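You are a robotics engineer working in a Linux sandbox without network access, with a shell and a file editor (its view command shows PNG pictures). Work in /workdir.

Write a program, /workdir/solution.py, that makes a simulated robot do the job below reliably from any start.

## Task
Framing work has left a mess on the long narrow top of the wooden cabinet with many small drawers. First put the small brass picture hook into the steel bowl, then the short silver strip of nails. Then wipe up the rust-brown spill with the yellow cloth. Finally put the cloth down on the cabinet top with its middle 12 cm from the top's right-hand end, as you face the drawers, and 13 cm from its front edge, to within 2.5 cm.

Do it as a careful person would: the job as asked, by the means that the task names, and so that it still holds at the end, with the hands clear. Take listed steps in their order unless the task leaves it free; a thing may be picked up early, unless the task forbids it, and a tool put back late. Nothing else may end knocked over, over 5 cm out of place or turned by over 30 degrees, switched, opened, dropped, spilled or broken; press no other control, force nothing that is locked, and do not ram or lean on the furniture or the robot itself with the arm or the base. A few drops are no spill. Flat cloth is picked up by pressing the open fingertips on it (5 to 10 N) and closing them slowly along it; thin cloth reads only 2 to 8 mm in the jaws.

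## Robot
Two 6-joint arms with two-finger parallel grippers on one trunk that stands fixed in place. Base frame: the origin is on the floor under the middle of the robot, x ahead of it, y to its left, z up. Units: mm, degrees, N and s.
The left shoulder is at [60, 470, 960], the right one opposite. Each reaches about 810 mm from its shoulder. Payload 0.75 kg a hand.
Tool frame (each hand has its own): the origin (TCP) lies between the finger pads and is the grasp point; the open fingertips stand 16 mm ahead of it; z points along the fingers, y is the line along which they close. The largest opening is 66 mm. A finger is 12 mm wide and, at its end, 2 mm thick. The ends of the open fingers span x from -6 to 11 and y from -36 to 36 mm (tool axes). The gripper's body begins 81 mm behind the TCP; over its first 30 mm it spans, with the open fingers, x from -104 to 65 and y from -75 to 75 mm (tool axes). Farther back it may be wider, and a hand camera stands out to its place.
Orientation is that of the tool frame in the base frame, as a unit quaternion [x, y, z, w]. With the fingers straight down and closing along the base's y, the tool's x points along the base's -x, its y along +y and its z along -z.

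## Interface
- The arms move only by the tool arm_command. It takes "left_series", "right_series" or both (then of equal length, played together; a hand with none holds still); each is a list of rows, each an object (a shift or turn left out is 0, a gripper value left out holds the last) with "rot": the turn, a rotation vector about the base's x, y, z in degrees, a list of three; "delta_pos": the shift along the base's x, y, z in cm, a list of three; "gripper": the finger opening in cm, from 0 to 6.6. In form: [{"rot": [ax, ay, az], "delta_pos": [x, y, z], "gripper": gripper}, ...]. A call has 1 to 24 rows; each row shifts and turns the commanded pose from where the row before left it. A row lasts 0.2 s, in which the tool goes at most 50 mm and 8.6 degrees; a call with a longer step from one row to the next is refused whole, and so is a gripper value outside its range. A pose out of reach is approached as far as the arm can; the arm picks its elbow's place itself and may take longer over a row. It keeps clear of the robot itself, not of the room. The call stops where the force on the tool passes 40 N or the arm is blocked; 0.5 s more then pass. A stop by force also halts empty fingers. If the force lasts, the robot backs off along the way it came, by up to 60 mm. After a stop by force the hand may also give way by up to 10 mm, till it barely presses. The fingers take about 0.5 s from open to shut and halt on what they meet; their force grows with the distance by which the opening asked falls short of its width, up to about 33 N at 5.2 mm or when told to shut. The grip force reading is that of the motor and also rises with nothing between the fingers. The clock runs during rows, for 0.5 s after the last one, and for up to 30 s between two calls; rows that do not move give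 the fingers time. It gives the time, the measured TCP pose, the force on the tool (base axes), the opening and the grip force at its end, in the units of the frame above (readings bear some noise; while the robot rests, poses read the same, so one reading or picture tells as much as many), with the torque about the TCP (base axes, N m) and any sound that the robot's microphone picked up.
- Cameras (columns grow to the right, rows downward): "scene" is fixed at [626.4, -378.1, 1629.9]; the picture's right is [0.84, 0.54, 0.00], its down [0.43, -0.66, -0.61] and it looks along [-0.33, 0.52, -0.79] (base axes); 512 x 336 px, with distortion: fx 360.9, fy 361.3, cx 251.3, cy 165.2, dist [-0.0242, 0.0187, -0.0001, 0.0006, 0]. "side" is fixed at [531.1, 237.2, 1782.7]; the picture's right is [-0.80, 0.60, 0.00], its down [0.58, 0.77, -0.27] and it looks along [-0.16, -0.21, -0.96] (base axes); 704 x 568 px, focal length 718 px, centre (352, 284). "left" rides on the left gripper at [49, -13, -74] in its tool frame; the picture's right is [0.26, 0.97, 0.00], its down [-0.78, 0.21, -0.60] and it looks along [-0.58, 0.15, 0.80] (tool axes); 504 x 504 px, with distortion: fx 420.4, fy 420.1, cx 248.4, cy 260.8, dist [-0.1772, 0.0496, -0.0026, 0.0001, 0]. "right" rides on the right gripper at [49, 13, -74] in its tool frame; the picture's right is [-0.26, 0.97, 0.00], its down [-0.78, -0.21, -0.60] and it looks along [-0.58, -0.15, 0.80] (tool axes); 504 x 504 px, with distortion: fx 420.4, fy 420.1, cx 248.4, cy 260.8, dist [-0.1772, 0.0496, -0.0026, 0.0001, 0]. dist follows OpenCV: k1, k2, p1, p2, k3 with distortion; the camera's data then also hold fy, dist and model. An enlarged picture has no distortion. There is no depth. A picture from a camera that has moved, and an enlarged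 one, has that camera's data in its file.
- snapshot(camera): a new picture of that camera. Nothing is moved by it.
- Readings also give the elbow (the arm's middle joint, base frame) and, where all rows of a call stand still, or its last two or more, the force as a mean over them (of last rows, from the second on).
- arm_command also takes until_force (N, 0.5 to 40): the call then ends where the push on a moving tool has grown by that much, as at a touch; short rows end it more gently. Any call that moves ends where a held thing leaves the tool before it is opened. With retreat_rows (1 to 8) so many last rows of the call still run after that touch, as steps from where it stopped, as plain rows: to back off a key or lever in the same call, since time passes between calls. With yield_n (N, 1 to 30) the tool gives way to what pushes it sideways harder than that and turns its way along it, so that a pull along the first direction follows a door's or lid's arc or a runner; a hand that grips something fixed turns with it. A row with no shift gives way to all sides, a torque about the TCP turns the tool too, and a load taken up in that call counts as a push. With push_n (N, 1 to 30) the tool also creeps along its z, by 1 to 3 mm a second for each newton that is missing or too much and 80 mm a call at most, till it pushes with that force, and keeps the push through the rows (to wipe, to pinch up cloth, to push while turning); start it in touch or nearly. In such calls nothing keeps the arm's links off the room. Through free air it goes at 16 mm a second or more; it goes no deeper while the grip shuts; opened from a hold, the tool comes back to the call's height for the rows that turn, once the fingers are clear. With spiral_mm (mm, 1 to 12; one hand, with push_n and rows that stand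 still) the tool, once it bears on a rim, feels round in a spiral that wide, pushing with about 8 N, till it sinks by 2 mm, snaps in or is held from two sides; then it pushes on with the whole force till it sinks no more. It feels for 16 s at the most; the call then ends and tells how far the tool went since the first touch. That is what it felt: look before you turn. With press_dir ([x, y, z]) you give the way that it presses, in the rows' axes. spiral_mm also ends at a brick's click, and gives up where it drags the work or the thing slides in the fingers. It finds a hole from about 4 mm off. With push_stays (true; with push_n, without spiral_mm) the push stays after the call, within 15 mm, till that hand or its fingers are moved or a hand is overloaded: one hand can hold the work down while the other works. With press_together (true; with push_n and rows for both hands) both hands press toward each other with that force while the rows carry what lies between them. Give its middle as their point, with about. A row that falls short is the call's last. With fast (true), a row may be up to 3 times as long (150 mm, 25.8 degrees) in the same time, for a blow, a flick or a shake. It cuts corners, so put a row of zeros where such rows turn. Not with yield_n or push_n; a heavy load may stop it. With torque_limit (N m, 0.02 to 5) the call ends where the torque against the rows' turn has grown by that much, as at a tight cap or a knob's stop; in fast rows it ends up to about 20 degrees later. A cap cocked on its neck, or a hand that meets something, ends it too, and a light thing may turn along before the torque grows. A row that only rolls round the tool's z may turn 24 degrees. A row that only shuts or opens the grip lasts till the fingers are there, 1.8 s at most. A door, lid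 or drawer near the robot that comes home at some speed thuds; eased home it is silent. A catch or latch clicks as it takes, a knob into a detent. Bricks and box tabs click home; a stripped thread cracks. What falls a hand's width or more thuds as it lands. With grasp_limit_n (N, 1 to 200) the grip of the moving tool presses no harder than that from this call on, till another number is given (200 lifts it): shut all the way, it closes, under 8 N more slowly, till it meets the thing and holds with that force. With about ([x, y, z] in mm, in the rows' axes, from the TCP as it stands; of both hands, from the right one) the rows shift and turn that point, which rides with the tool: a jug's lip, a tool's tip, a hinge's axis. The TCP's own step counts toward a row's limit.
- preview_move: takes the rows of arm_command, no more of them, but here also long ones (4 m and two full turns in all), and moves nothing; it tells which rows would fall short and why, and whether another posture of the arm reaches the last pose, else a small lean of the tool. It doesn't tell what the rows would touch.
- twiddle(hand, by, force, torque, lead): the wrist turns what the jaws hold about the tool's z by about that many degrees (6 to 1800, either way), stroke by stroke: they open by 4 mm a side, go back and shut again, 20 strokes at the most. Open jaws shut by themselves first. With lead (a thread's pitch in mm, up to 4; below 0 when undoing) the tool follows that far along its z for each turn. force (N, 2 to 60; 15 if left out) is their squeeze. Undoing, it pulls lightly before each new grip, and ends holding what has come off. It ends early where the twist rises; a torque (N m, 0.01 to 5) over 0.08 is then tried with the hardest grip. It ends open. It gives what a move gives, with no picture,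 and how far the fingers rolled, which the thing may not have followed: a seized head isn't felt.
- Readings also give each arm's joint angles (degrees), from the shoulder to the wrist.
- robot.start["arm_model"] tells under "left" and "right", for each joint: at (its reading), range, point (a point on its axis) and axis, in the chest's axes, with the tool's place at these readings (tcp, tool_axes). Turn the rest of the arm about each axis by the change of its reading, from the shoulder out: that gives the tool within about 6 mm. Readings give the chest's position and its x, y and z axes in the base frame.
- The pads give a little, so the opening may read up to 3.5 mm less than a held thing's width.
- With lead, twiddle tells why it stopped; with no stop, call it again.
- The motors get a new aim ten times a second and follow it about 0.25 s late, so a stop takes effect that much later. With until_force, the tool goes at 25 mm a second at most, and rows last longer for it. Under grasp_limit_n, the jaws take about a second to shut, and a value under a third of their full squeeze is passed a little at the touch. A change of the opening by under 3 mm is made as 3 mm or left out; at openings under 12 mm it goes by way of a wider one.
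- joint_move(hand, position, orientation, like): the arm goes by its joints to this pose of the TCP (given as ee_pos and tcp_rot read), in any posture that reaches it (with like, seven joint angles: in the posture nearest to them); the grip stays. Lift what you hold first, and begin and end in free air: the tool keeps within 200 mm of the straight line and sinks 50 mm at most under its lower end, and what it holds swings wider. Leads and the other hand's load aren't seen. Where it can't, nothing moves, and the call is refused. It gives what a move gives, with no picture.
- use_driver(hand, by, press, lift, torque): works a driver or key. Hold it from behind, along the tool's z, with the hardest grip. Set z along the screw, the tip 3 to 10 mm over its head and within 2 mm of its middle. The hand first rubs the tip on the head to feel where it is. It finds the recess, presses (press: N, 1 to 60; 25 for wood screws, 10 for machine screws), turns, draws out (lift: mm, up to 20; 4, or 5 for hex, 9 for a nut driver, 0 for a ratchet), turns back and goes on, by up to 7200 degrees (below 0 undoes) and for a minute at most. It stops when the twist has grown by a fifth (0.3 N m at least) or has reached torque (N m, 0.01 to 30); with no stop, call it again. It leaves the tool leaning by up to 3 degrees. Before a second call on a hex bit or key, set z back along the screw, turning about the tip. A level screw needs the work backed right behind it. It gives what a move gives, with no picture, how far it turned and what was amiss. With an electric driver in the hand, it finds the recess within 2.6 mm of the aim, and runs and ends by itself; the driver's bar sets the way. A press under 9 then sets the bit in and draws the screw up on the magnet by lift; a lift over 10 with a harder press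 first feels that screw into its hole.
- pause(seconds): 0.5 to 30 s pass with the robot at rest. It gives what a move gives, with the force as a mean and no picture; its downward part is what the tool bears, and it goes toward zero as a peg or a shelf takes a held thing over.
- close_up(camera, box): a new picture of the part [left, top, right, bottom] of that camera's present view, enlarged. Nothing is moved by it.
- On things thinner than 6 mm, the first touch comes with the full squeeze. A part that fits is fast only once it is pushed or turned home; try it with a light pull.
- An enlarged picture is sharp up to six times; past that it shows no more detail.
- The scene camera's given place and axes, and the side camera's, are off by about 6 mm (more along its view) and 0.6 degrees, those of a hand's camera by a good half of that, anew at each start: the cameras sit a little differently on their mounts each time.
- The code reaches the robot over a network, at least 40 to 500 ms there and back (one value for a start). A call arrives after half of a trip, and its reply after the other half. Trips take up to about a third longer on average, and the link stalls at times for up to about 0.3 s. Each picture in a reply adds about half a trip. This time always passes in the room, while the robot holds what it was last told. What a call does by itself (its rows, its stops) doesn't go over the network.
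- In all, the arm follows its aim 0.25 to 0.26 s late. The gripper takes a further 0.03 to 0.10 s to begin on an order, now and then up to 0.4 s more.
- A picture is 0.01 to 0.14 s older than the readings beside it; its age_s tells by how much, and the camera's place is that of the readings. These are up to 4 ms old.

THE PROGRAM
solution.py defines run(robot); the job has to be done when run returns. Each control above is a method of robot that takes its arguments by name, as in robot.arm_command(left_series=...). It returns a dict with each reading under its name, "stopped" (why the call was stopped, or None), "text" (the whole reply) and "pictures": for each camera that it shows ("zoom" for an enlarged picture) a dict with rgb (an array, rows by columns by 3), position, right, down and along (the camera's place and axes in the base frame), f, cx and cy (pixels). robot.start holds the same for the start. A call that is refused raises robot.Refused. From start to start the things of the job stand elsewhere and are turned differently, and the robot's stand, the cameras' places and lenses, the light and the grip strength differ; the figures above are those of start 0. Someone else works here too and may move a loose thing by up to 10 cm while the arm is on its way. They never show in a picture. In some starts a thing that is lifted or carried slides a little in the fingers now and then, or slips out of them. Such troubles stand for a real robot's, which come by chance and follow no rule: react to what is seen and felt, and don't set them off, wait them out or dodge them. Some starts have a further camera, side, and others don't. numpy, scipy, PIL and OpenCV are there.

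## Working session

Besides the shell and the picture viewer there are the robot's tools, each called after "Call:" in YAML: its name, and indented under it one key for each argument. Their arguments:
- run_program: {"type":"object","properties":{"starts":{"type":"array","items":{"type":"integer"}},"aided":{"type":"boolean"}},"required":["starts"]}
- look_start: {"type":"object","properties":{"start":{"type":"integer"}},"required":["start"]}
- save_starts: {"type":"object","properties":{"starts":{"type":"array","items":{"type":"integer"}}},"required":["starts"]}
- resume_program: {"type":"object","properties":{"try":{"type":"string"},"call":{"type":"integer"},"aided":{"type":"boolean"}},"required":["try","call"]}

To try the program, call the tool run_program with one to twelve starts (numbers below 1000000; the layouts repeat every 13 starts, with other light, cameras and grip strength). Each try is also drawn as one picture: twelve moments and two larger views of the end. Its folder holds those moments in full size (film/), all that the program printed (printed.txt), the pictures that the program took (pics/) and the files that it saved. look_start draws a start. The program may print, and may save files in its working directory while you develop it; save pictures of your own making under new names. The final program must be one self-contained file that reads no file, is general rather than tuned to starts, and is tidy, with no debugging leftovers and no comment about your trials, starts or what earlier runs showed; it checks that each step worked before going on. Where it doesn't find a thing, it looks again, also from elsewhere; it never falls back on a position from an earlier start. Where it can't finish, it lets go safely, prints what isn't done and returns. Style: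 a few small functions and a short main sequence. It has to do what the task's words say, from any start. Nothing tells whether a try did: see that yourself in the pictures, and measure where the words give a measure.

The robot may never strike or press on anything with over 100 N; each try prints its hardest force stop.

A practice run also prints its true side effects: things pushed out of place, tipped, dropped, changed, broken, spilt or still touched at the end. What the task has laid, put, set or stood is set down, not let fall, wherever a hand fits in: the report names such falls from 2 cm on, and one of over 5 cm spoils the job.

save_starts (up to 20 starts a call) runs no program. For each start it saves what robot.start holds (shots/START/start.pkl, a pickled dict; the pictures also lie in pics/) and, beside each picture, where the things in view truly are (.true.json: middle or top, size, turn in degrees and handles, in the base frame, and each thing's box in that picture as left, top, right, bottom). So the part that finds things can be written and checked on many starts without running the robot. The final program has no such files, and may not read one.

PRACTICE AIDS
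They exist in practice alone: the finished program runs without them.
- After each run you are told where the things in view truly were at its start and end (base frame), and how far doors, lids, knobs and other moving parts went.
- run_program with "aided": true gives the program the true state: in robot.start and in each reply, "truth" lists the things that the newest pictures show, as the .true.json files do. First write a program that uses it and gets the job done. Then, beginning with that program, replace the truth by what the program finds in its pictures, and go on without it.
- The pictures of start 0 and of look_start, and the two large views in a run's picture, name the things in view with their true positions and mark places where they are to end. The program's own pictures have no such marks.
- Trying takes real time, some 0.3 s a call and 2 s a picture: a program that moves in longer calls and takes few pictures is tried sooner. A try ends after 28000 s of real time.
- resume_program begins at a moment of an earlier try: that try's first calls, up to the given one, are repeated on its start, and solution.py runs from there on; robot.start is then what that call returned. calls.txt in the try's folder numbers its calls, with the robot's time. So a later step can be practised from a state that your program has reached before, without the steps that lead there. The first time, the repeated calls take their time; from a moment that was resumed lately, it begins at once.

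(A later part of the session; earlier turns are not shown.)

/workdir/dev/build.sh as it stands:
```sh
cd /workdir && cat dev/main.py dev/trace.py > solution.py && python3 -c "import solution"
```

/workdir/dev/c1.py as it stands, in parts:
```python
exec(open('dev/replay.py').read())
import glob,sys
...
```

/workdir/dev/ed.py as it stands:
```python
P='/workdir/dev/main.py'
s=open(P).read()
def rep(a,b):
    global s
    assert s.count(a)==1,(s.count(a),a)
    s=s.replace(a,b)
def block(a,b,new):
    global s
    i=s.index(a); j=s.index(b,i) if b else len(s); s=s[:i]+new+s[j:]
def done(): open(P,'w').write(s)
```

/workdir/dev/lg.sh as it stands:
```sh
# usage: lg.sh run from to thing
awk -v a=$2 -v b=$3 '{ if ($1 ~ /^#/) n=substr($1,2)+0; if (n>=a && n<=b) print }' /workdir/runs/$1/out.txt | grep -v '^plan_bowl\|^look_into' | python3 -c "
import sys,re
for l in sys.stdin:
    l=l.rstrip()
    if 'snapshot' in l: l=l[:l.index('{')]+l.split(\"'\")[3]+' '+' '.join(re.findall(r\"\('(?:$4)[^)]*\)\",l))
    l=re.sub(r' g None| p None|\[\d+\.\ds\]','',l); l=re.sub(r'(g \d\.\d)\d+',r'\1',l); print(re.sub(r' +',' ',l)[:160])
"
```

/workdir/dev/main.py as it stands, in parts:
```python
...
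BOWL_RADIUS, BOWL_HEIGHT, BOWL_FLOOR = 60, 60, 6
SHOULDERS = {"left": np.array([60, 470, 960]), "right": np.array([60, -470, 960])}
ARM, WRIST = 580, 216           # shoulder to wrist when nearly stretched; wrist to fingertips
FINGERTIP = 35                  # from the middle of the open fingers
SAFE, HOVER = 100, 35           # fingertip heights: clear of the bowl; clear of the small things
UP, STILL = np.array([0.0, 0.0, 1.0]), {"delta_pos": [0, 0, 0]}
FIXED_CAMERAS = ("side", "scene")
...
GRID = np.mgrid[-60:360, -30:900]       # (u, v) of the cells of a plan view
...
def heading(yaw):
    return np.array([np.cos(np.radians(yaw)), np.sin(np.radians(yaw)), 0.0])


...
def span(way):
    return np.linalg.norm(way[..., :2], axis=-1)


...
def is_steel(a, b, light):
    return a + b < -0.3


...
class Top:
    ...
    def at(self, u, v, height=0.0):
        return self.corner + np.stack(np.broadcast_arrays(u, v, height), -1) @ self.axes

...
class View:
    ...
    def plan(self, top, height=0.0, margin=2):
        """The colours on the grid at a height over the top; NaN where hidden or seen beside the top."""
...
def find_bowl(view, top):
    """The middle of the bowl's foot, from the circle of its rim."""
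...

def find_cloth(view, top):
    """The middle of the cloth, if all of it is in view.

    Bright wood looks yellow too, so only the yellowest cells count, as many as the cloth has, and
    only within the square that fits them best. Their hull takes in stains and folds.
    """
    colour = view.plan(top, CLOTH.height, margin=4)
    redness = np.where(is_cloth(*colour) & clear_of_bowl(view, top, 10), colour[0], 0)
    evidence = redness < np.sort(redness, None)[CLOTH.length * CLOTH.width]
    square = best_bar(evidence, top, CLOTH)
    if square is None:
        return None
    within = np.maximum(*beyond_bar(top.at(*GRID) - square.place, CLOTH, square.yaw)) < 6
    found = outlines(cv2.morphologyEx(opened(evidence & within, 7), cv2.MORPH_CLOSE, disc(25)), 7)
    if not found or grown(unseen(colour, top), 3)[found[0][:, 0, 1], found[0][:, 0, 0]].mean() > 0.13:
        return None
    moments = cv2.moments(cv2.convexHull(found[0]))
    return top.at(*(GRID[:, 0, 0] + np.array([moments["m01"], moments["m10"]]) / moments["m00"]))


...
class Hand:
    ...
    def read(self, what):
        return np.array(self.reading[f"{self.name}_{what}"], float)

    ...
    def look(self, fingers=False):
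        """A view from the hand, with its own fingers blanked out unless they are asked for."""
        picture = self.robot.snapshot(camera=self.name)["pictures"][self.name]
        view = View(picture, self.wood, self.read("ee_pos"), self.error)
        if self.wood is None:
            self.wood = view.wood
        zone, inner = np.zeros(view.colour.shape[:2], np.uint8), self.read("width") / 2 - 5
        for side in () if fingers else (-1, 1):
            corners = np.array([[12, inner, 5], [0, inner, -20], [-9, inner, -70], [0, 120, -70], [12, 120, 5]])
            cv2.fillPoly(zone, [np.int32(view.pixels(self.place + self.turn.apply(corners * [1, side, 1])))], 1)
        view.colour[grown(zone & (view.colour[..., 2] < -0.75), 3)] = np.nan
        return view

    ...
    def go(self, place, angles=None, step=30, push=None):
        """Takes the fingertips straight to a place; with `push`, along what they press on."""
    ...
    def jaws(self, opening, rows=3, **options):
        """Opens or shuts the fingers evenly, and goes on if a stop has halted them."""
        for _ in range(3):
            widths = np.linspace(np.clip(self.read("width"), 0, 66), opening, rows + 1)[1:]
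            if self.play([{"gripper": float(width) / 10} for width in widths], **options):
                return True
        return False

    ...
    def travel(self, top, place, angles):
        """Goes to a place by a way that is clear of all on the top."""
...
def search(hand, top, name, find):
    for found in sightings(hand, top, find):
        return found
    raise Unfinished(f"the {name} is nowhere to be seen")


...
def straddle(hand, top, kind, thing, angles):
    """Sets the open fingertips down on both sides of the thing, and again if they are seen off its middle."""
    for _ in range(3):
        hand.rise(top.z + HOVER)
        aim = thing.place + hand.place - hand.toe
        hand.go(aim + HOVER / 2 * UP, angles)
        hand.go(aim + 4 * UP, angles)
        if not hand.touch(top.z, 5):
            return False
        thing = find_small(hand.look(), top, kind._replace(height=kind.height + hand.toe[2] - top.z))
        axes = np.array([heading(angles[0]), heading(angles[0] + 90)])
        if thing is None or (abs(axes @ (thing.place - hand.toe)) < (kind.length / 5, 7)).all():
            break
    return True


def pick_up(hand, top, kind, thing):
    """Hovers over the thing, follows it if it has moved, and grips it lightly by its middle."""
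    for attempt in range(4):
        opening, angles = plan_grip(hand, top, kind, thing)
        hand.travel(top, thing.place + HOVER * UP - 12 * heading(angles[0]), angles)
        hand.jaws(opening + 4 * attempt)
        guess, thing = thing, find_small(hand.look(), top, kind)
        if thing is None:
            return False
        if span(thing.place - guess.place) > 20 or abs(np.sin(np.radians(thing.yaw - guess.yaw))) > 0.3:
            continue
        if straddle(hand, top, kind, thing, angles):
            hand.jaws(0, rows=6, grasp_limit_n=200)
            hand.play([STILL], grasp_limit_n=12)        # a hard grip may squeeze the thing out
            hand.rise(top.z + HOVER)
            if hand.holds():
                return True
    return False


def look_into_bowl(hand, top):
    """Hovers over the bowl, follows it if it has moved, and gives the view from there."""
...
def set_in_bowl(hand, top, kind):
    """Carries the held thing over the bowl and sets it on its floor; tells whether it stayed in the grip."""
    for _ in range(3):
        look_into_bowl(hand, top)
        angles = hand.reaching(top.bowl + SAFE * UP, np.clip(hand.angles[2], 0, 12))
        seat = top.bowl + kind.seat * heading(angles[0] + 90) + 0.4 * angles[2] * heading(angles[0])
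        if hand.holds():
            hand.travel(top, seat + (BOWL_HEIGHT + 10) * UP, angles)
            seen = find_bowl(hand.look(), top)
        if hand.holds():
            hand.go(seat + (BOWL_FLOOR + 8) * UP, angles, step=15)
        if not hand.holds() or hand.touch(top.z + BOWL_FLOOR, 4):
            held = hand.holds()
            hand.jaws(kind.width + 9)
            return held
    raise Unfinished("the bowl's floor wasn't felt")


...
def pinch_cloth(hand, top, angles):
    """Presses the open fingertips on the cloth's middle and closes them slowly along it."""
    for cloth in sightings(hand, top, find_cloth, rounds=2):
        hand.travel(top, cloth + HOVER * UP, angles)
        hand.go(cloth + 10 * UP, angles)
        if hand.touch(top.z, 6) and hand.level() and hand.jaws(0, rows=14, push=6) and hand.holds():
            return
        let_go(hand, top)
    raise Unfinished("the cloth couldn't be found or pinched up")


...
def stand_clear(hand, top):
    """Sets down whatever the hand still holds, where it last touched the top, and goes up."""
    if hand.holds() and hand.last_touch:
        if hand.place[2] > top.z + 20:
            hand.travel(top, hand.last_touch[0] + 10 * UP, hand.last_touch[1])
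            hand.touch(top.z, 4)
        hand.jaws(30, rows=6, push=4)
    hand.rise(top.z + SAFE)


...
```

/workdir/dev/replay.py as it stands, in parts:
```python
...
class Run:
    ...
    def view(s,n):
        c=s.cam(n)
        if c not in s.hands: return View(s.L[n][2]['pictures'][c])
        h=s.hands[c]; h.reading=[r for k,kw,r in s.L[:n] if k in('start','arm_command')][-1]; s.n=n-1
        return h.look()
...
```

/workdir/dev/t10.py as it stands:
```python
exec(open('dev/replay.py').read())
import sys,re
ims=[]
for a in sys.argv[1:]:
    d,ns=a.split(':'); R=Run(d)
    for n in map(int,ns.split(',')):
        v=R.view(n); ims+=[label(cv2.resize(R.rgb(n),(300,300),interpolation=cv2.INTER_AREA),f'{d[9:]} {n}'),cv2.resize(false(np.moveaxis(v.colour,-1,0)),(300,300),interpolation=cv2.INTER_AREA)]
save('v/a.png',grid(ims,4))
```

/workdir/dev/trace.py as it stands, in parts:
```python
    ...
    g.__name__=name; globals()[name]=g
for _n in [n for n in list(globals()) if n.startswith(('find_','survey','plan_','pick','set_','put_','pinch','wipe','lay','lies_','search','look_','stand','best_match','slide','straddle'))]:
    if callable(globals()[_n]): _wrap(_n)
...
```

Call:
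run_program:
  starts: [209,200,204,207]
  aided: true

```text
start 209: the program ran to its end; ended at 145 s after 101 calls; force stops 0; side effects: none; picture: runs/028_start209/film.png
truly, at the start (base frame, mm): picture hook middle [473.0, 122.0, 865.0], turned 140.0 degrees; weighing bowl middle [577.0, 275.0, 888.0], turned 91.0 degrees; nail strip middle [423.0, 54.0, 863.0], turned -111.0 degrees; chamois cloth middle [543.0, -123.0, 859.0], its own corners [[465.0, -40.0, 864.0], [460.0, -196.0, 859.0], [617.0, -204.0, 860.0], [622.0, -46.0, 859.0]], 100% lying open; glaze library top top [540.0, 500.0, 858.0], turned -90.0 degrees; deep teal drawer middle [497.0, 105.0, 780.0], slid to 0.0 (shut 0.0, open 172.0); deep cream drawer middle [497.0, -53.0, 780.0], slid to 0.0 (shut 0.0, open 172.0); deep grey drawer middle [497.0, -211.0, 780.0], slid to 0.0 (shut 0.0, open 172.0); deep black drawer middle [497.0, 263.0, 780.0], slid to 0.0 (shut 0.0, open 172.0)
truly, at the end (base frame, mm): picture hook middle [569.0, 279.0, 871.0], turned 162.0 degrees; weighing bowl middle [567.0, 272.0, 888.0], turned 91.0 degrees; nail strip middle [570.0, 261.0, 869.0], turned -24.0 degrees; chamois cloth middle [543.0, -123.0, 859.0], its own corners [[465.0, -40.0, 864.0], [460.0, -196.0, 859.0], [617.0, -204.0, 860.0], [622.0, -46.0, 859.0]], 100% lying open; glaze library top top [540.0, 500.0, 858.0], turned -90.0 degrees; deep black drawer middle [497.0, 263.0, 780.0], slid to 0.0 (shut 0.0, open 172.0); rolling pin middle [760.0, 300.0, 886.0], turned 92.0 degrees; deep red drawer middle [497.0, 421.0, 780.0], slid to 0.0 (shut 0.0, open 172.0); dipping tongs leg middle [541.0, 521.0, 862.0], turned to 0.0 degrees (shut 0.0, open 40.0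); dipping tongs middle [538.0, 524.0, 862.0], turned -90.0 degrees; deep teal drawer middle [497.0, 105.0, 780.0], slid to 0.0 (shut 0.0, open 172.0); mid teal drawer middle [497.0, 105.0, 687.0], slid to 0.0 (shut 0.0, open 172.0); deep yellow drawer middle [497.0, 579.0, 780.0], slid to 0.0 (shut 0.0, open 172.0); deep grey drawer middle [497.0, -211.0, 780.0], slid to 0.0 (shut 0.0, open 172.0); deep cream drawer middle [497.0, -53.0, 780.0], slid to 0.0 (shut 0.0, open 172.0); soft black drawer middle [497.0, 263.0, 594.0], slid to 0.0 (shut 0.0, open 172.0)
truly, parts that move: deep teal drawer slides from 0 (shut) to 172 (open) mm: 0 at the start, 0 to 0 on the way, 0 at the end; deep cream drawer slides from 0 (shut) to 172 (open) mm: 0 at the start, 0 to 0 on the way, 0 at the end; deep grey drawer slides from 0 (shut) to 172 (open) mm: 0 at the start, 0 to 0 on the way, 0 at the end; deep black drawer slides from 0 (shut) to 172 (open) mm: 0 at the start, 0 to 0 on the way, 0 at the end; mid grey drawer slides from 0 (shut) to 172 (open) mm: 0 at the start, 0 to 0 on the way, 0 at the end; mid cream drawer slides from 0 (shut) to 172 (open) mm: 0 at the start, 0 to 0 on the way, 0 at the end; mid teal drawer slides from 0 (shut) to 172 (open) mm: 0 at the start, 0 to 0 on the way, 0 at the end; mid black drawer slides from 0 (shut) to 172 (open) mm: 0 at the start, 0 to 0 on the way, 0 at the end
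Stopped: test. Not done: wipe up the spill; put the cloth in its place

start 200: the program ran to its end; ended at 116 s after 84 calls; force stops 1, the hardest at 40 N; side effects: none; picture: runs/028_start200/film.png
truly, at the start (base frame, mm): picture hook middle [380.0, 231.0, 865.0], turned 40.0 degrees; weighing bowl middle [533.0, 204.0, 888.0], turned -17.0 degrees; nail strip middle [386.0, -9.0, 863.0], turned 50.0 degrees; chamois cloth middle [493.0, -123.0, 859.0], its own corners [[415.0, -40.0, 864.0], [410.0, -196.0, 859.0], [567.0, -204.0, 860.0], [572.0, -47.0, 859.0]], 100% lying open; glaze library top top [490.0, 500.0, 858.0], turned -90.0 degrees; deep teal drawer middle [447.0, 105.0, 780.0], slid to 0.0 (shut 0.0, open 172.0); deep black drawer middle [447.0, 263.0, 780.0], slid to 0.0 (shut 0.0, open 172.0); deep cream drawer middle [447.0, -53.0, 780.0], slid to 0.0 (shut 0.0, open 172.0); deep grey drawer middle [447.0, -211.0, 780.0], slid to 0.0 (shut 0.0, open 172.0); deep red drawer middle [447.0, 421.0, 780.0], slid to 0.0 (shut 0.0, open 172.0); mid teal drawer middle [447.0, 105.0, 687.0], slid to 0.0 (shut 0.0, open 172.0); mid black drawer middle [447.0, 263.0, 687.0], slid to 0.0 (shut 0.0, open 172.0)
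truly, at the end (base frame, mm): picture hook middle [538.0, 226.0, 871.0], turned -27.0 degrees; weighing bowl middle [537.0, 210.0, 888.0], turned -16.0 degrees; nail strip middle [539.0, 197.0, 869.0], turned 150.0 degrees; chamois cloth middle [493.0, -123.0, 859.0], its own corners [[415.0, -40.0, 864.0], [410.0, -196.0, 859.0], [567.0, -204.0, 860.0], [572.0, -47.0, 859.0]], 100% lying open; glaze library top top [490.0, 500.0, 858.0], turned -90.0 degrees; deep black drawer middle [447.0, 263.0, 780.0], slid to 0.0 (shut 0.0, open 172.0); rolling pin middle [710.0, 300.0, 886.0], turned 92.0 degrees; deep teal drawer middle [447.0, 105.0, 780.0], slid to 0.0 (shut 0.0, open 172.0); deep red drawer middle [447.0, 421.0, 780.0], slid to 0.0 (shut 0.0, open 172.0); mid black drawer middle [447.0, 263.0, 687.0], slid to 0.0 (shut 0.0, open 172.0); mid teal drawer middle [447.0, 105.0, 687.0], slid to 0.0 (shut 0.0, open 172.0); dipping tongs leg middle [491.0, 521.0, 862.0], turned to 0.0 degrees (shut 0.0, open 40.0); dipping tongs middle [488.0, 524.0, 862.0], turned -90.0 degrees; deep cream drawer middle [447.0, -53.0, 780.0], slid to 0.0 (shut 0.0, open 172.0); mid red drawer middle [447.0, 421.0, 687.0], slid to 0.0 (shut 0.0, open 172.0); deep grey drawer middle [447.0, -211.0, 780.0], slid to 0.0 (shut 0.0, open 172.0)
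truly, parts that move: deep teal drawer slides from 0 (shut) to 172 (open) mm: 0 at the start, 0 to 0 on the way, 0 at the end; deep black drawer slides from 0 (shut) to 172 (open) mm: 0 at the start, 0 to 0 on the way, 0 at the end; deep cream drawer slides from 0 (shut) to 172 (open) mm: 0 at the start, 0 to 0 on the way, 0 at the end; deep grey drawer slides from 0 (shut) to 172 (open) mm: 0 at the start, 0 to 0 on the way, 0 at the end; deep red drawer slides from 0 (shut) to 172 (open) mm: 0 at the start, 0 to 0 on the way, 0 at the end; mid teal drawer slides from 0 (shut) to 172 (open) mm: 0 at the start, 0 to 0 on the way, 0 at the end; mid black drawer slides from 0 (shut) to 172 (open) mm: 0 at the start, 0 to 0 on the way, 0 at the end; mid grey drawer slides from 0 (shut) to 172 (open) mm: 0 at the start, 0 to 0 on the way, 0 at the end
Stopped: test. Not done: wipe up the spill; put the cloth in its place

start 204: the program ran to its end; ended at 134 s after 81 calls; force stops 0; side effects: none; picture: runs/028_start204/film.png
truly, at the start (base frame, mm): picture hook middle [431.0, 102.0, 865.0], turned 17.0 degrees; weighing bowl middle [587.0, 189.0, 888.0], turned 48.0 degrees; nail strip middle [444.0, 34.0, 863.0], turned -59.0 degrees; chamois cloth middle [543.0, -173.0, 859.0], its own corners [[465.0, -90.0, 864.0], [460.0, -246.0, 859.0], [617.0, -254.0, 860.0], [622.0, -96.0, 859.0]], 100% lying open; glaze library top top [540.0, 450.0, 858.0], turned -90.0 degrees; deep cream drawer middle [497.0, -103.0, 780.0], slid to 0.0 (shut 0.0, open 172.0); deep teal drawer middle [497.0, 55.0, 780.0], slid to 0.0 (shut 0.0, open 172.0); deep black drawer middle [497.0, 213.0, 780.0], slid to 0.0 (shut 0.0, open 172.0); deep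 grey drawer middle [497.0, -261.0, 780.0], slid to 0.0 (shut 0.0, open 172.0)
truly, at the end (base frame, mm): picture hook middle [586.0, 208.0, 871.0], turned -27.0 degrees; weighing bowl middle [581.0, 191.0, 888.0], turned 45.0 degrees; nail strip middle [576.0, 188.0, 869.0], turned -28.0 degrees; chamois cloth middle [543.0, -173.0, 859.0], its own corners [[465.0, -90.0, 864.0], [460.0, -246.0, 859.0], [617.0, -254.0, 860.0], [622.0, -96.0, 859.0]], 100% lying open; glaze library top top [540.0, 450.0, 858.0], turned -90.0 degrees; deep black drawer middle [497.0, 213.0, 780.0], slid to 0.0 (shut 0.0, open 172.0); rolling pin middle [760.0, 250.0, 886.0], turned 92.0 degrees; deep teal drawer middle [497.0, 55.0, 780.0], slid to 0.0 (shut 0.0, open 172.0); deep red drawer middle [497.0, 371.0, 780.0], slid to 0.0 (shut 0.0, open 172.0); dipping tongs leg middle [541.0, 471.0, 862.0], turned to 0.0 degrees (shut 0.0, open 40.0); dipping tongs middle [538.0, 474.0, 862.0], turned -90.0 degrees; mid black drawer middle [497.0, 213.0, 687.0], slid to 0.0 (shut 0.0, open 172.0); mid teal drawer middle [497.0, 55.0, 687.0], slid to 0.0 (shut 0.0, open 172.0); mid red drawer middle [497.0, 371.0, 687.0], slid to 0.0 (shut 0.0, open 172.0); deep cream drawer middle [497.0, -103.0, 780.0], slid to 0.0 (shut 0.0, open 172.0); deep yellow drawer middle [497.0, 529.0, 780.0], slid to 0.0 (shut 0.0, open 172.0)
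truly, parts that move: deep cream drawer slides from 0 (shut) to 172 (open) mm: 0 at the start, 0 to 0 on the way, 0 at the end; deep teal drawer slides from 0 (shut) to 172 (open) mm: 0 at the start, 0 to 0 on the way, 0 at the end; deep black drawer slides from 0 (shut) to 172 (open) mm: 0 at the start, 0 to 0 on the way, 0 at the end; deep grey drawer slides from 0 (shut) to 172 (open) mm: 0 at the start, 0 to 0 on the way, 0 at the end; mid grey drawer slides from 0 (shut) to 172 (open) mm: 0 at the start, 0 to 0 on the way, 0 at the end; mid cream drawer slides from 0 (shut) to 172 (open) mm: 0 at the start, 0 to 0 on the way, 0 at the end; deep red drawer slides from 0 (shut) to 172 (open) mm: 0 at the start, 0 to 0 on the way, 0 at the end; mid teal drawer slides from 0 (shut) to 172 (open) mm: 0 at the start, 0 to 0 on the way, 0 at the end
Stopped: test. Not done: wipe up the spill; put the cloth in its place

start 207: the program ran to its end; ended at 131 s after 90 calls; force stops 0; side effects: none; picture: runs/028_start207/film.png
truly, at the start (base frame, mm): picture hook middle [425.0, -36.0, 865.0], turned 146.0 degrees; weighing bowl middle [416.0, 211.0, 888.0], turned -179.0 degrees; nail strip middle [400.0, 25.0, 863.0], turned 17.0 degrees; chamois cloth middle [493.0, -173.0, 859.0], its own corners [[415.0, -90.0, 864.0], [410.0, -246.0, 859.0], [567.0, -254.0, 860.0], [572.0, -96.0, 859.0]], 100% lying open; glaze library top top [490.0, 450.0, 858.0], turned -90.0 degrees; deep teal drawer middle [447.0, 55.0, 780.0], slid to 0.0 (shut 0.0, open 172.0); deep cream drawer middle [447.0, -103.0, 780.0], slid to 0.0 (shut 0.0, open 172.0); deep black drawer middle [447.0, 213.0, 780.0], slid to 0.0 (shut 0.0, open 172.0); deep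 grey drawer middle [447.0, -261.0, 780.0], slid to 0.0 (shut 0.0, open 172.0)
truly, at the end (base frame, mm): picture hook middle [421.0, 227.0, 871.0], turned 138.0 degrees; weighing bowl middle [417.0, 217.0, 888.0], turned 178.0 degrees; nail strip middle [410.0, 210.0, 869.0], turned -37.0 degrees; chamois cloth middle [493.0, -173.0, 859.0], its own corners [[415.0, -90.0, 864.0], [410.0, -246.0, 859.0], [567.0, -254.0, 860.0], [572.0, -96.0, 859.0]], 100% lying open; glaze library top top [490.0, 450.0, 858.0], turned -90.0 degrees; deep black drawer middle [447.0, 213.0, 780.0], slid to 0.0 (shut 0.0, open 172.0); deep red drawer middle [447.0, 371.0, 780.0], slid to 0.0 (shut 0.0, open 172.0); deep teal drawer middle [447.0, 55.0, 780.0], slid to 0.0 (shut 0.0, open 172.0); dipping tongs middle [488.0, 474.0, 862.0], turned -90.0 degrees; dipping tongs leg middle [491.0, 471.0, 862.0], turned to 0.0 degrees (shut 0.0, open 40.0); mid black drawer middle [447.0, 213.0, 687.0], slid to 0.0 (shut 0.0, open 172.0); mid red drawer middle [447.0, 371.0, 687.0], slid to 0.0 (shut 0.0, open 172.0); rolling pin middle [710.0, 250.0, 886.0], turned 92.0 degrees; mid teal drawer middle [447.0, 55.0, 687.0], slid to 0.0 (shut 0.0, open 172.0); deep yellow drawer middle [447.0, 529.0, 780.0], slid to 0.0 (shut 0.0, open 172.0); deep grey drawer middle [447.0, -261.0, 780.0], slid to 0.0 (shut 0.0, open 172.0)
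truly, parts that move: deep teal drawer slides from 0 (shut) to 172 (open) mm: 0 at the start, 0 to 0 on the way, 0 at the end; deep cream drawer slides from 0 (shut) to 172 (open) mm: 0 at the start, 0 to 0 on the way, 0 at the end; deep black drawer slides from 0 (shut) to 172 (open) mm: 0 at the start, 0 to 0 on the way, 0 at the end; deep grey drawer slides from 0 (shut) to 172 (open) mm: 0 at the start, 0 to 0 on the way, 0 at the end; mid grey drawer slides from 0 (shut) to 172 (open) mm: 0 at the start, 0 to 0 on the way, 0 at the end; mid cream drawer slides from 0 (shut) to 172 (open) mm: 0 at the start, 0 to 0 on the way, 0 at the end; soft grey drawer slides from 0 (shut) to 172 (open) mm: 0 at the start, 0 to 0 on the way, 0 at the end; deep red drawer slides from 0 (shut) to 172 (open) mm: 0 at the start, 0 to 0 on the way, 0 at the end
Stopped: test. Not done: wipe up the spill; put the cloth in its place
```

```bash
cd /workdir && for s in 209 200 204 207; do echo == $s; grep -B1 'find_bowl (View)' runs/028_start$s/out.txt | grep -v '^--' | sed -E "s/\{.*//; s/find_bowl \(View\)//; s/\[[0-9.]+s\]//; s/snapshot//" | paste - - | tr -s ' ' | tr '\n' '|'; echo; done; grep -B3 -A4 -i 'stopped' runs/028_start200/out.txt | cut -c1-220 | head -20
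```

```text
== 209
 #25 	0.16 => None | #27 	0.44 => [560.2 275.3 866.9] | #58 	0.49 => [565.2 277.3 866.9] | #61 	0.24 => None | #70 	0.50 => [563.2 278.3 866.9] | #89 	0.55 => [563.2 278.3 866.9] | #92 	0.18 => None | #101 	0.49 => [557.2 274.3 866.9] |
== 200
 #25 	0.32 => [539.8 195.6 856.5] | #41 	0.51 => [544.9 200.5 856.5] | #44 	0.20 => None | #52 	0.44 => [548. 202.5 856.5] | #73 	0.48 => [551.9 199.4 856.5] | #76 	0.19 => None | #84 	0.48 => [551. 205.4 856.5] |
== 204
 #25 	0.39 => [583.9 189.7 856.5] | #42 	0.46 => [585.9 188.7 856.5] | #45 	0.16 => None | #53 	0.43 => [583.9 190.7 856.5] | #70 	0.44 => [582.9 191.7 856.5] | #73 	0.19 => None | #81 	0.43 => [580.9 189.7 856.5] |
== 207
 #25 	0.82 => [413.9 210.3 855.5] | #48 	0.59 => [414.9 209.3 855.5] | #51 	0.27 => None | #60 	0.75 => [415.9 213.3 855.5] | #78 	0.57 => [414.9 213.3 855.5] | #81 	0.30 => [414.9 212.3 855.5] | #90 	0.76 => [415.9 214.3 855.5] |
  #34 snapshot {'camera': 'left'} [('pictu', [380.0, 231.0, 865.0], 40.0, 0), ('weigh', [533.0, 204.0, 888.0], -17.0, 0), ('nail ', [386.0, -9.0, 863.0], 50.0, 0), ('chamo', [493.0, -123.0, 859.0], None, None)]
0.83 find_small (View, pictu) => ([389.5 229.8 856.5], 38.80) [1.0s]
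straddle (left, pictu, ([394.6 235.7 856.5], 38.80), [33.8  0.   0. ]) => True [1.1s]
  #35 t41.9 l n6 d [0 0 0] g 0.0 p None -> [395.5 236.6 870.6] [33.9  0.2 -0.2] F [0 0 1] w 13.3 stopped in row 4 (left hand): the force on the tool passed its limit at 40 N (the readings are from after the stop); the co
  #36 t43.7 l n6 d [0 0 0] g 0.0 p None -> [395.4 236.7 870.7] [33.9  0.3 -0.1] F [ 2 -2  1] w 12.7  
  #37 t45.0 l n1 d [0 0 0] g None p None -> [395.4 236.6 870.7] [33.9  0.2 -0.3] F [ 3 -3  1] w 13.3  
  #38 t45.9 l n1 d [ 0.   0.  20.8] g None p None -> [391.  239.  879.5] [33.9  1.7 -0.7] F [ 0  0 -8] w 13.3  
pick_up (left, pictu, ([386.5 230.9 856.5], 38.80)) => True [2.5s]
```

```bash
cd /workdir && python3 dev/t10.py 028_start209:61,92 028_start200:44,76 028_start207:48,51; sh dev/lg.sh 028_start200 29 36 pict
```

```text
 #29 t33.5 l n3 d [0 0 0] g 3.0 -> [376.2 225.7 901.3] [34.3 -1.8 0.2] F [ 2 -1 5] w 29.9
 #30 snapshot left ('pictu', [380.0, 231.0, 865.0], 40.0, 0)
0.85 find_small (View, pictu) => ([394.6 235.7 856.5], 38.80) 
 #31 t36.1 l n2 d [ 18.8 9.7 -27.3] -> [391.1 236.6 871.5] [34. 0.7 -0.1] F [-10 6 1] w 29.9
 #32 t36.9 l n1 d [ 3.5 -0.7 -11. ] -> [392.9 235.2 870.4] [34.1 0.1 -0.3] F [-13 7 22] w 32.0
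 #33 t39.1 l n8 d [0 0 0] p 5 -> [395.7 234.2 870.6] [33.9 -0.3 -0.1] F [-6 3 14] w 31.2
 #34 snapshot left ('pictu', [380.0, 231.0, 865.0], 40.0, 0)
0.83 find_small (View, pictu) => ([389.5 229.8 856.5], 38.80) 
straddle (left, pictu, ([394.6 235.7 856.5], 38.80), [33.8 0. 0. ]) => True 
 #35 t41.9 l n6 d [0 0 0] g 0.0 -> [395.5 236.6 870.6] [33.9 0.2 -0.2] F [0 0 1] w 13.3 stopped in row 4 (left hand): the force on the tool passed its limit at 
 #36 t43.7 l n6 d [0 0 0] g 0.0 -> [395.4 236.7 870.7] [33.9 0.3 -0.1] F [ 2 -2 1] w 12.7
```

View /workdir/v/a.png

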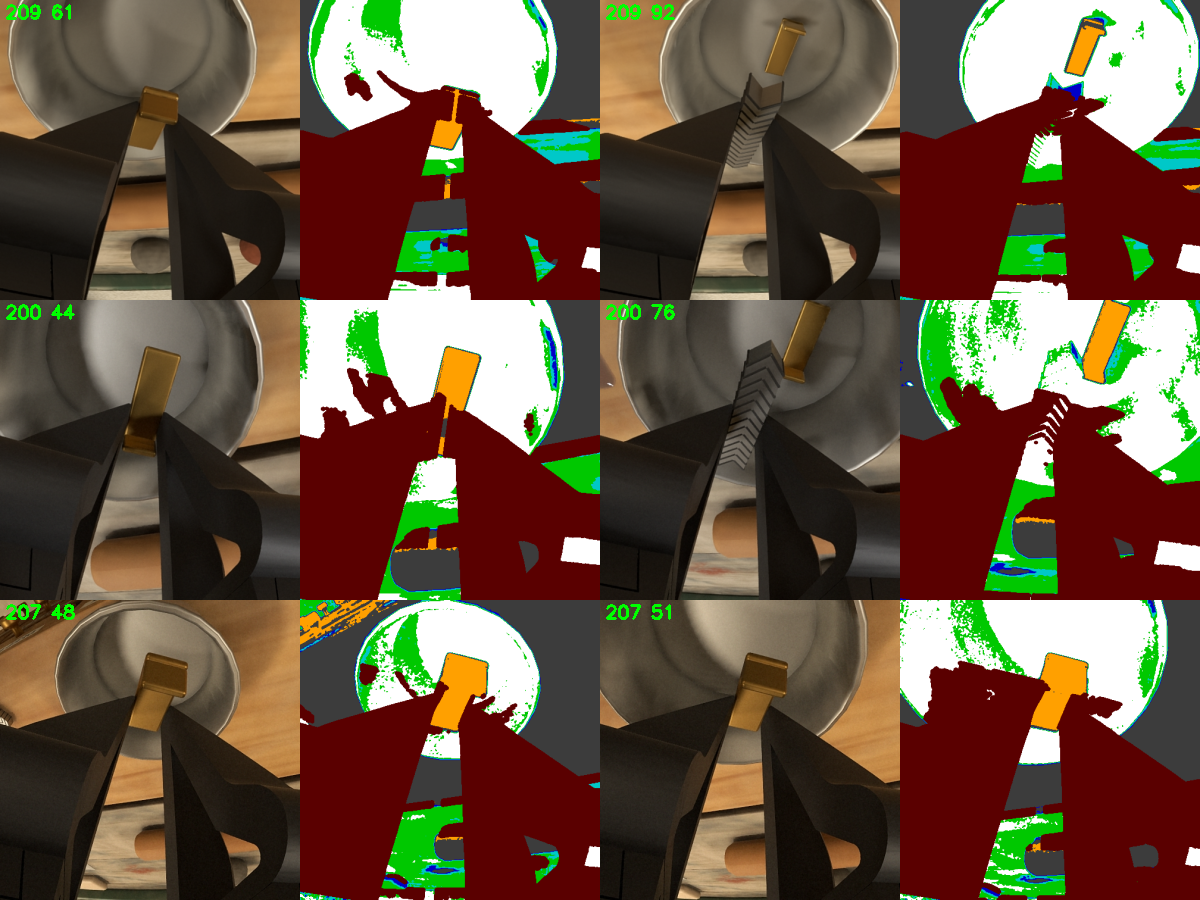

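```bash
cd /workdir && cat > dev/b1.py <<'E'
exec(open('dev/replay.py').read())
import re
np.set_printoptions(precision=2)
for s,ns in((209,(61,92)),(200,(44,76)),(204,(45,73)),(207,(51,81))):
    R=Run(f'028_start{s}'); top=R.top
    for n in ns:
        top.bowl=find_bowl(R.view(n-3),top); v=R.view(n); colour=v.plan(top,BOWL_HEIGHT); ok=~np.isnan(colour[0]); st=is_steel(*colour); P=top.at(*GRID)
        f=lambda b:(st!=(span(P-b)<BOWL_RADIUS))[ok].mean()
        print(s,n,ok.sum(),'%.2f'%f(top.bowl),np.array([f(top.bowl+25*heading(a)) for a in range(0,360,45)]),np.array([f(top.bowl+50*heading(a)) for a in range(0,360,45)]))
E
python3 dev/b1.py
```

```text
209 61 7064 0.15 [0.16 0.31 0.34 0.26 0.15 0.24 0.31 0.27] [0.47 0.53 0.49 0.38 0.29 0.34 0.43 0.53]
209 92 7721 0.13 [0.18 0.18 0.18 0.14 0.16 0.34 0.44 0.29] [0.43 0.36 0.33 0.29 0.32 0.56 0.66 0.57]
200 44 6670 0.12 [0.33 0.35 0.38 0.21 0.19 0.29 0.34 0.35] [0.65 0.61 0.52 0.38 0.33 0.36 0.42 0.61]
200 76 6488 0.14 [0.35 0.3  0.26 0.18 0.14 0.29 0.38 0.33] [0.64 0.5  0.42 0.31 0.28 0.48 0.51 0.64]
204 45 4734 0.11 [0.22 0.32 0.3  0.21 0.17 0.31 0.36 0.33] [0.67 0.56 0.46 0.3  0.34 0.38 0.45 0.62]
204 73 5950 0.09 [0.35 0.29 0.25 0.17 0.14 0.31 0.38 0.32] [0.7  0.51 0.41 0.3  0.31 0.49 0.53 0.66]
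207 51 9452 0.07 [0.26 0.33 0.29 0.21 0.2  0.25 0.23 0.24] [0.57 0.49 0.41 0.26 0.25 0.27 0.3  0.51]
207 81 10225 0.03 [0.24 0.21 0.19 0.13 0.17 0.27 0.3  0.22] [0.5  0.37 0.29 0.26 0.3  0.42 0.43 0.55]
```

```bash
cd /workdir && cp dev/main_028.py dev/main.py && python3 - <<'E'
exec(open('/workdir/dev/ed.py').read())
rep('''def find_cloth(view, top):''','''def bowl_has_moved(view, top):
    """From just over its rim, where little of that shows: whether the steel is not where the bowl was."""
    colour = view.plan(top, BOWL_HEIGHT)
    wrong = is_steel(*colour) != (span(top.at(*GRID) - top.bowl) < BOWL_RADIUS)
    seen = ~np.isnan(colour[0])
    return wrong[seen].sum() > 0.22 * seen.sum()


def find_cloth(view, top):''')
rep('''    for _ in range(3):
        look_into_bowl(hand, top)
''','''    for attempt in range(4):
        look_into_bowl(hand, top)
''')
rep('''            hand.travel(top, seat + (BOWL_HEIGHT + 10) * UP, angles)
''','''            hand.travel(top, seat + (BOWL_HEIGHT + 10) * UP, angles)
            if attempt < 2 and bowl_has_moved(hand.look(), top):
                continue
''')
done()
E
sed -i "s/'find_','survey',/'find_','bowl_has','survey',/" dev/trace.py
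python3 - <<'E'
import glob,re,numpy as np
Z=[];F=[];C=[]
for r in('018','022','023','026','027','028'):
  for d in sorted(glob.glob(f'/workdir/runs/{r}_start*')):
    t=open(d+'/out.txt').read(); z=float(re.search(r'Top\(\[(.*?)\]',t).group(1).split()[2]); L=t.split('\n')
    for i,l in enumerate(L):
        m=re.search(r' l n6 d .*g 0.0 .*?-> \[(.*?)\]',l)
        if m: Z.append(float(m.group(1).split()[2])-z)
        m=re.search(r' r n14 d .*g 0.0 .*?-> \[(.*?)\]',l)
        if m: C.append(float(m.group(1).split()[2])-z)
print(len(Z),np.percentile(Z,[0,5,25,50,75,90,95,100]).round(),np.percentile(C,[0,5,25,50,75,90,95,100]).round())
E
```

```text
90 [-18. -15.  -9.   2.   7.  13.  15.  20.] [-4. -3.  4.  8. 12. 15. 18. 19.]
```

```bash
cd /workdir && python3 - <<'E'
exec(open('/workdir/dev/ed.py').read())
rep('''SAFE, HOVER = 100, 35           # fingertip heights: clear of the bowl; clear of the small things
''','''SAFE, HOVER, NEAR = 100, 35, 16     # heights: clear of the bowl; clear of the small things; to creep down from
''')
rep('''ARM, WRIST = 580, 216           # shoulder''','''ARM, WRIST = 580, 216               # shoulder''')
rep('''FINGERTIP = 35                  # from''','''FINGERTIP = 35                      # from''')
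rep('''        hand.go(aim + HOVER / 2 * UP, angles)
        hand.go(aim + 4 * UP, angles)
''','''        for height in (NEAR + 12, NEAR):
            hand.go(aim + height * UP, angles)
''')
rep("hand.go(seat + (BOWL_FLOOR + 8) * UP, angles, step=15)","hand.go(seat + (BOWL_FLOOR + NEAR) * UP, angles, step=15)")
rep("hand.go(cloth + 10 * UP, angles)","hand.go(cloth + NEAR * UP, angles)")
rep("hand.last_touch[0] + 10 * UP","hand.last_touch[0] + NEAR * UP")
done()
E
sh dev/build.sh; awk 'length>120' dev/main.py
```

```text
(no output)
```

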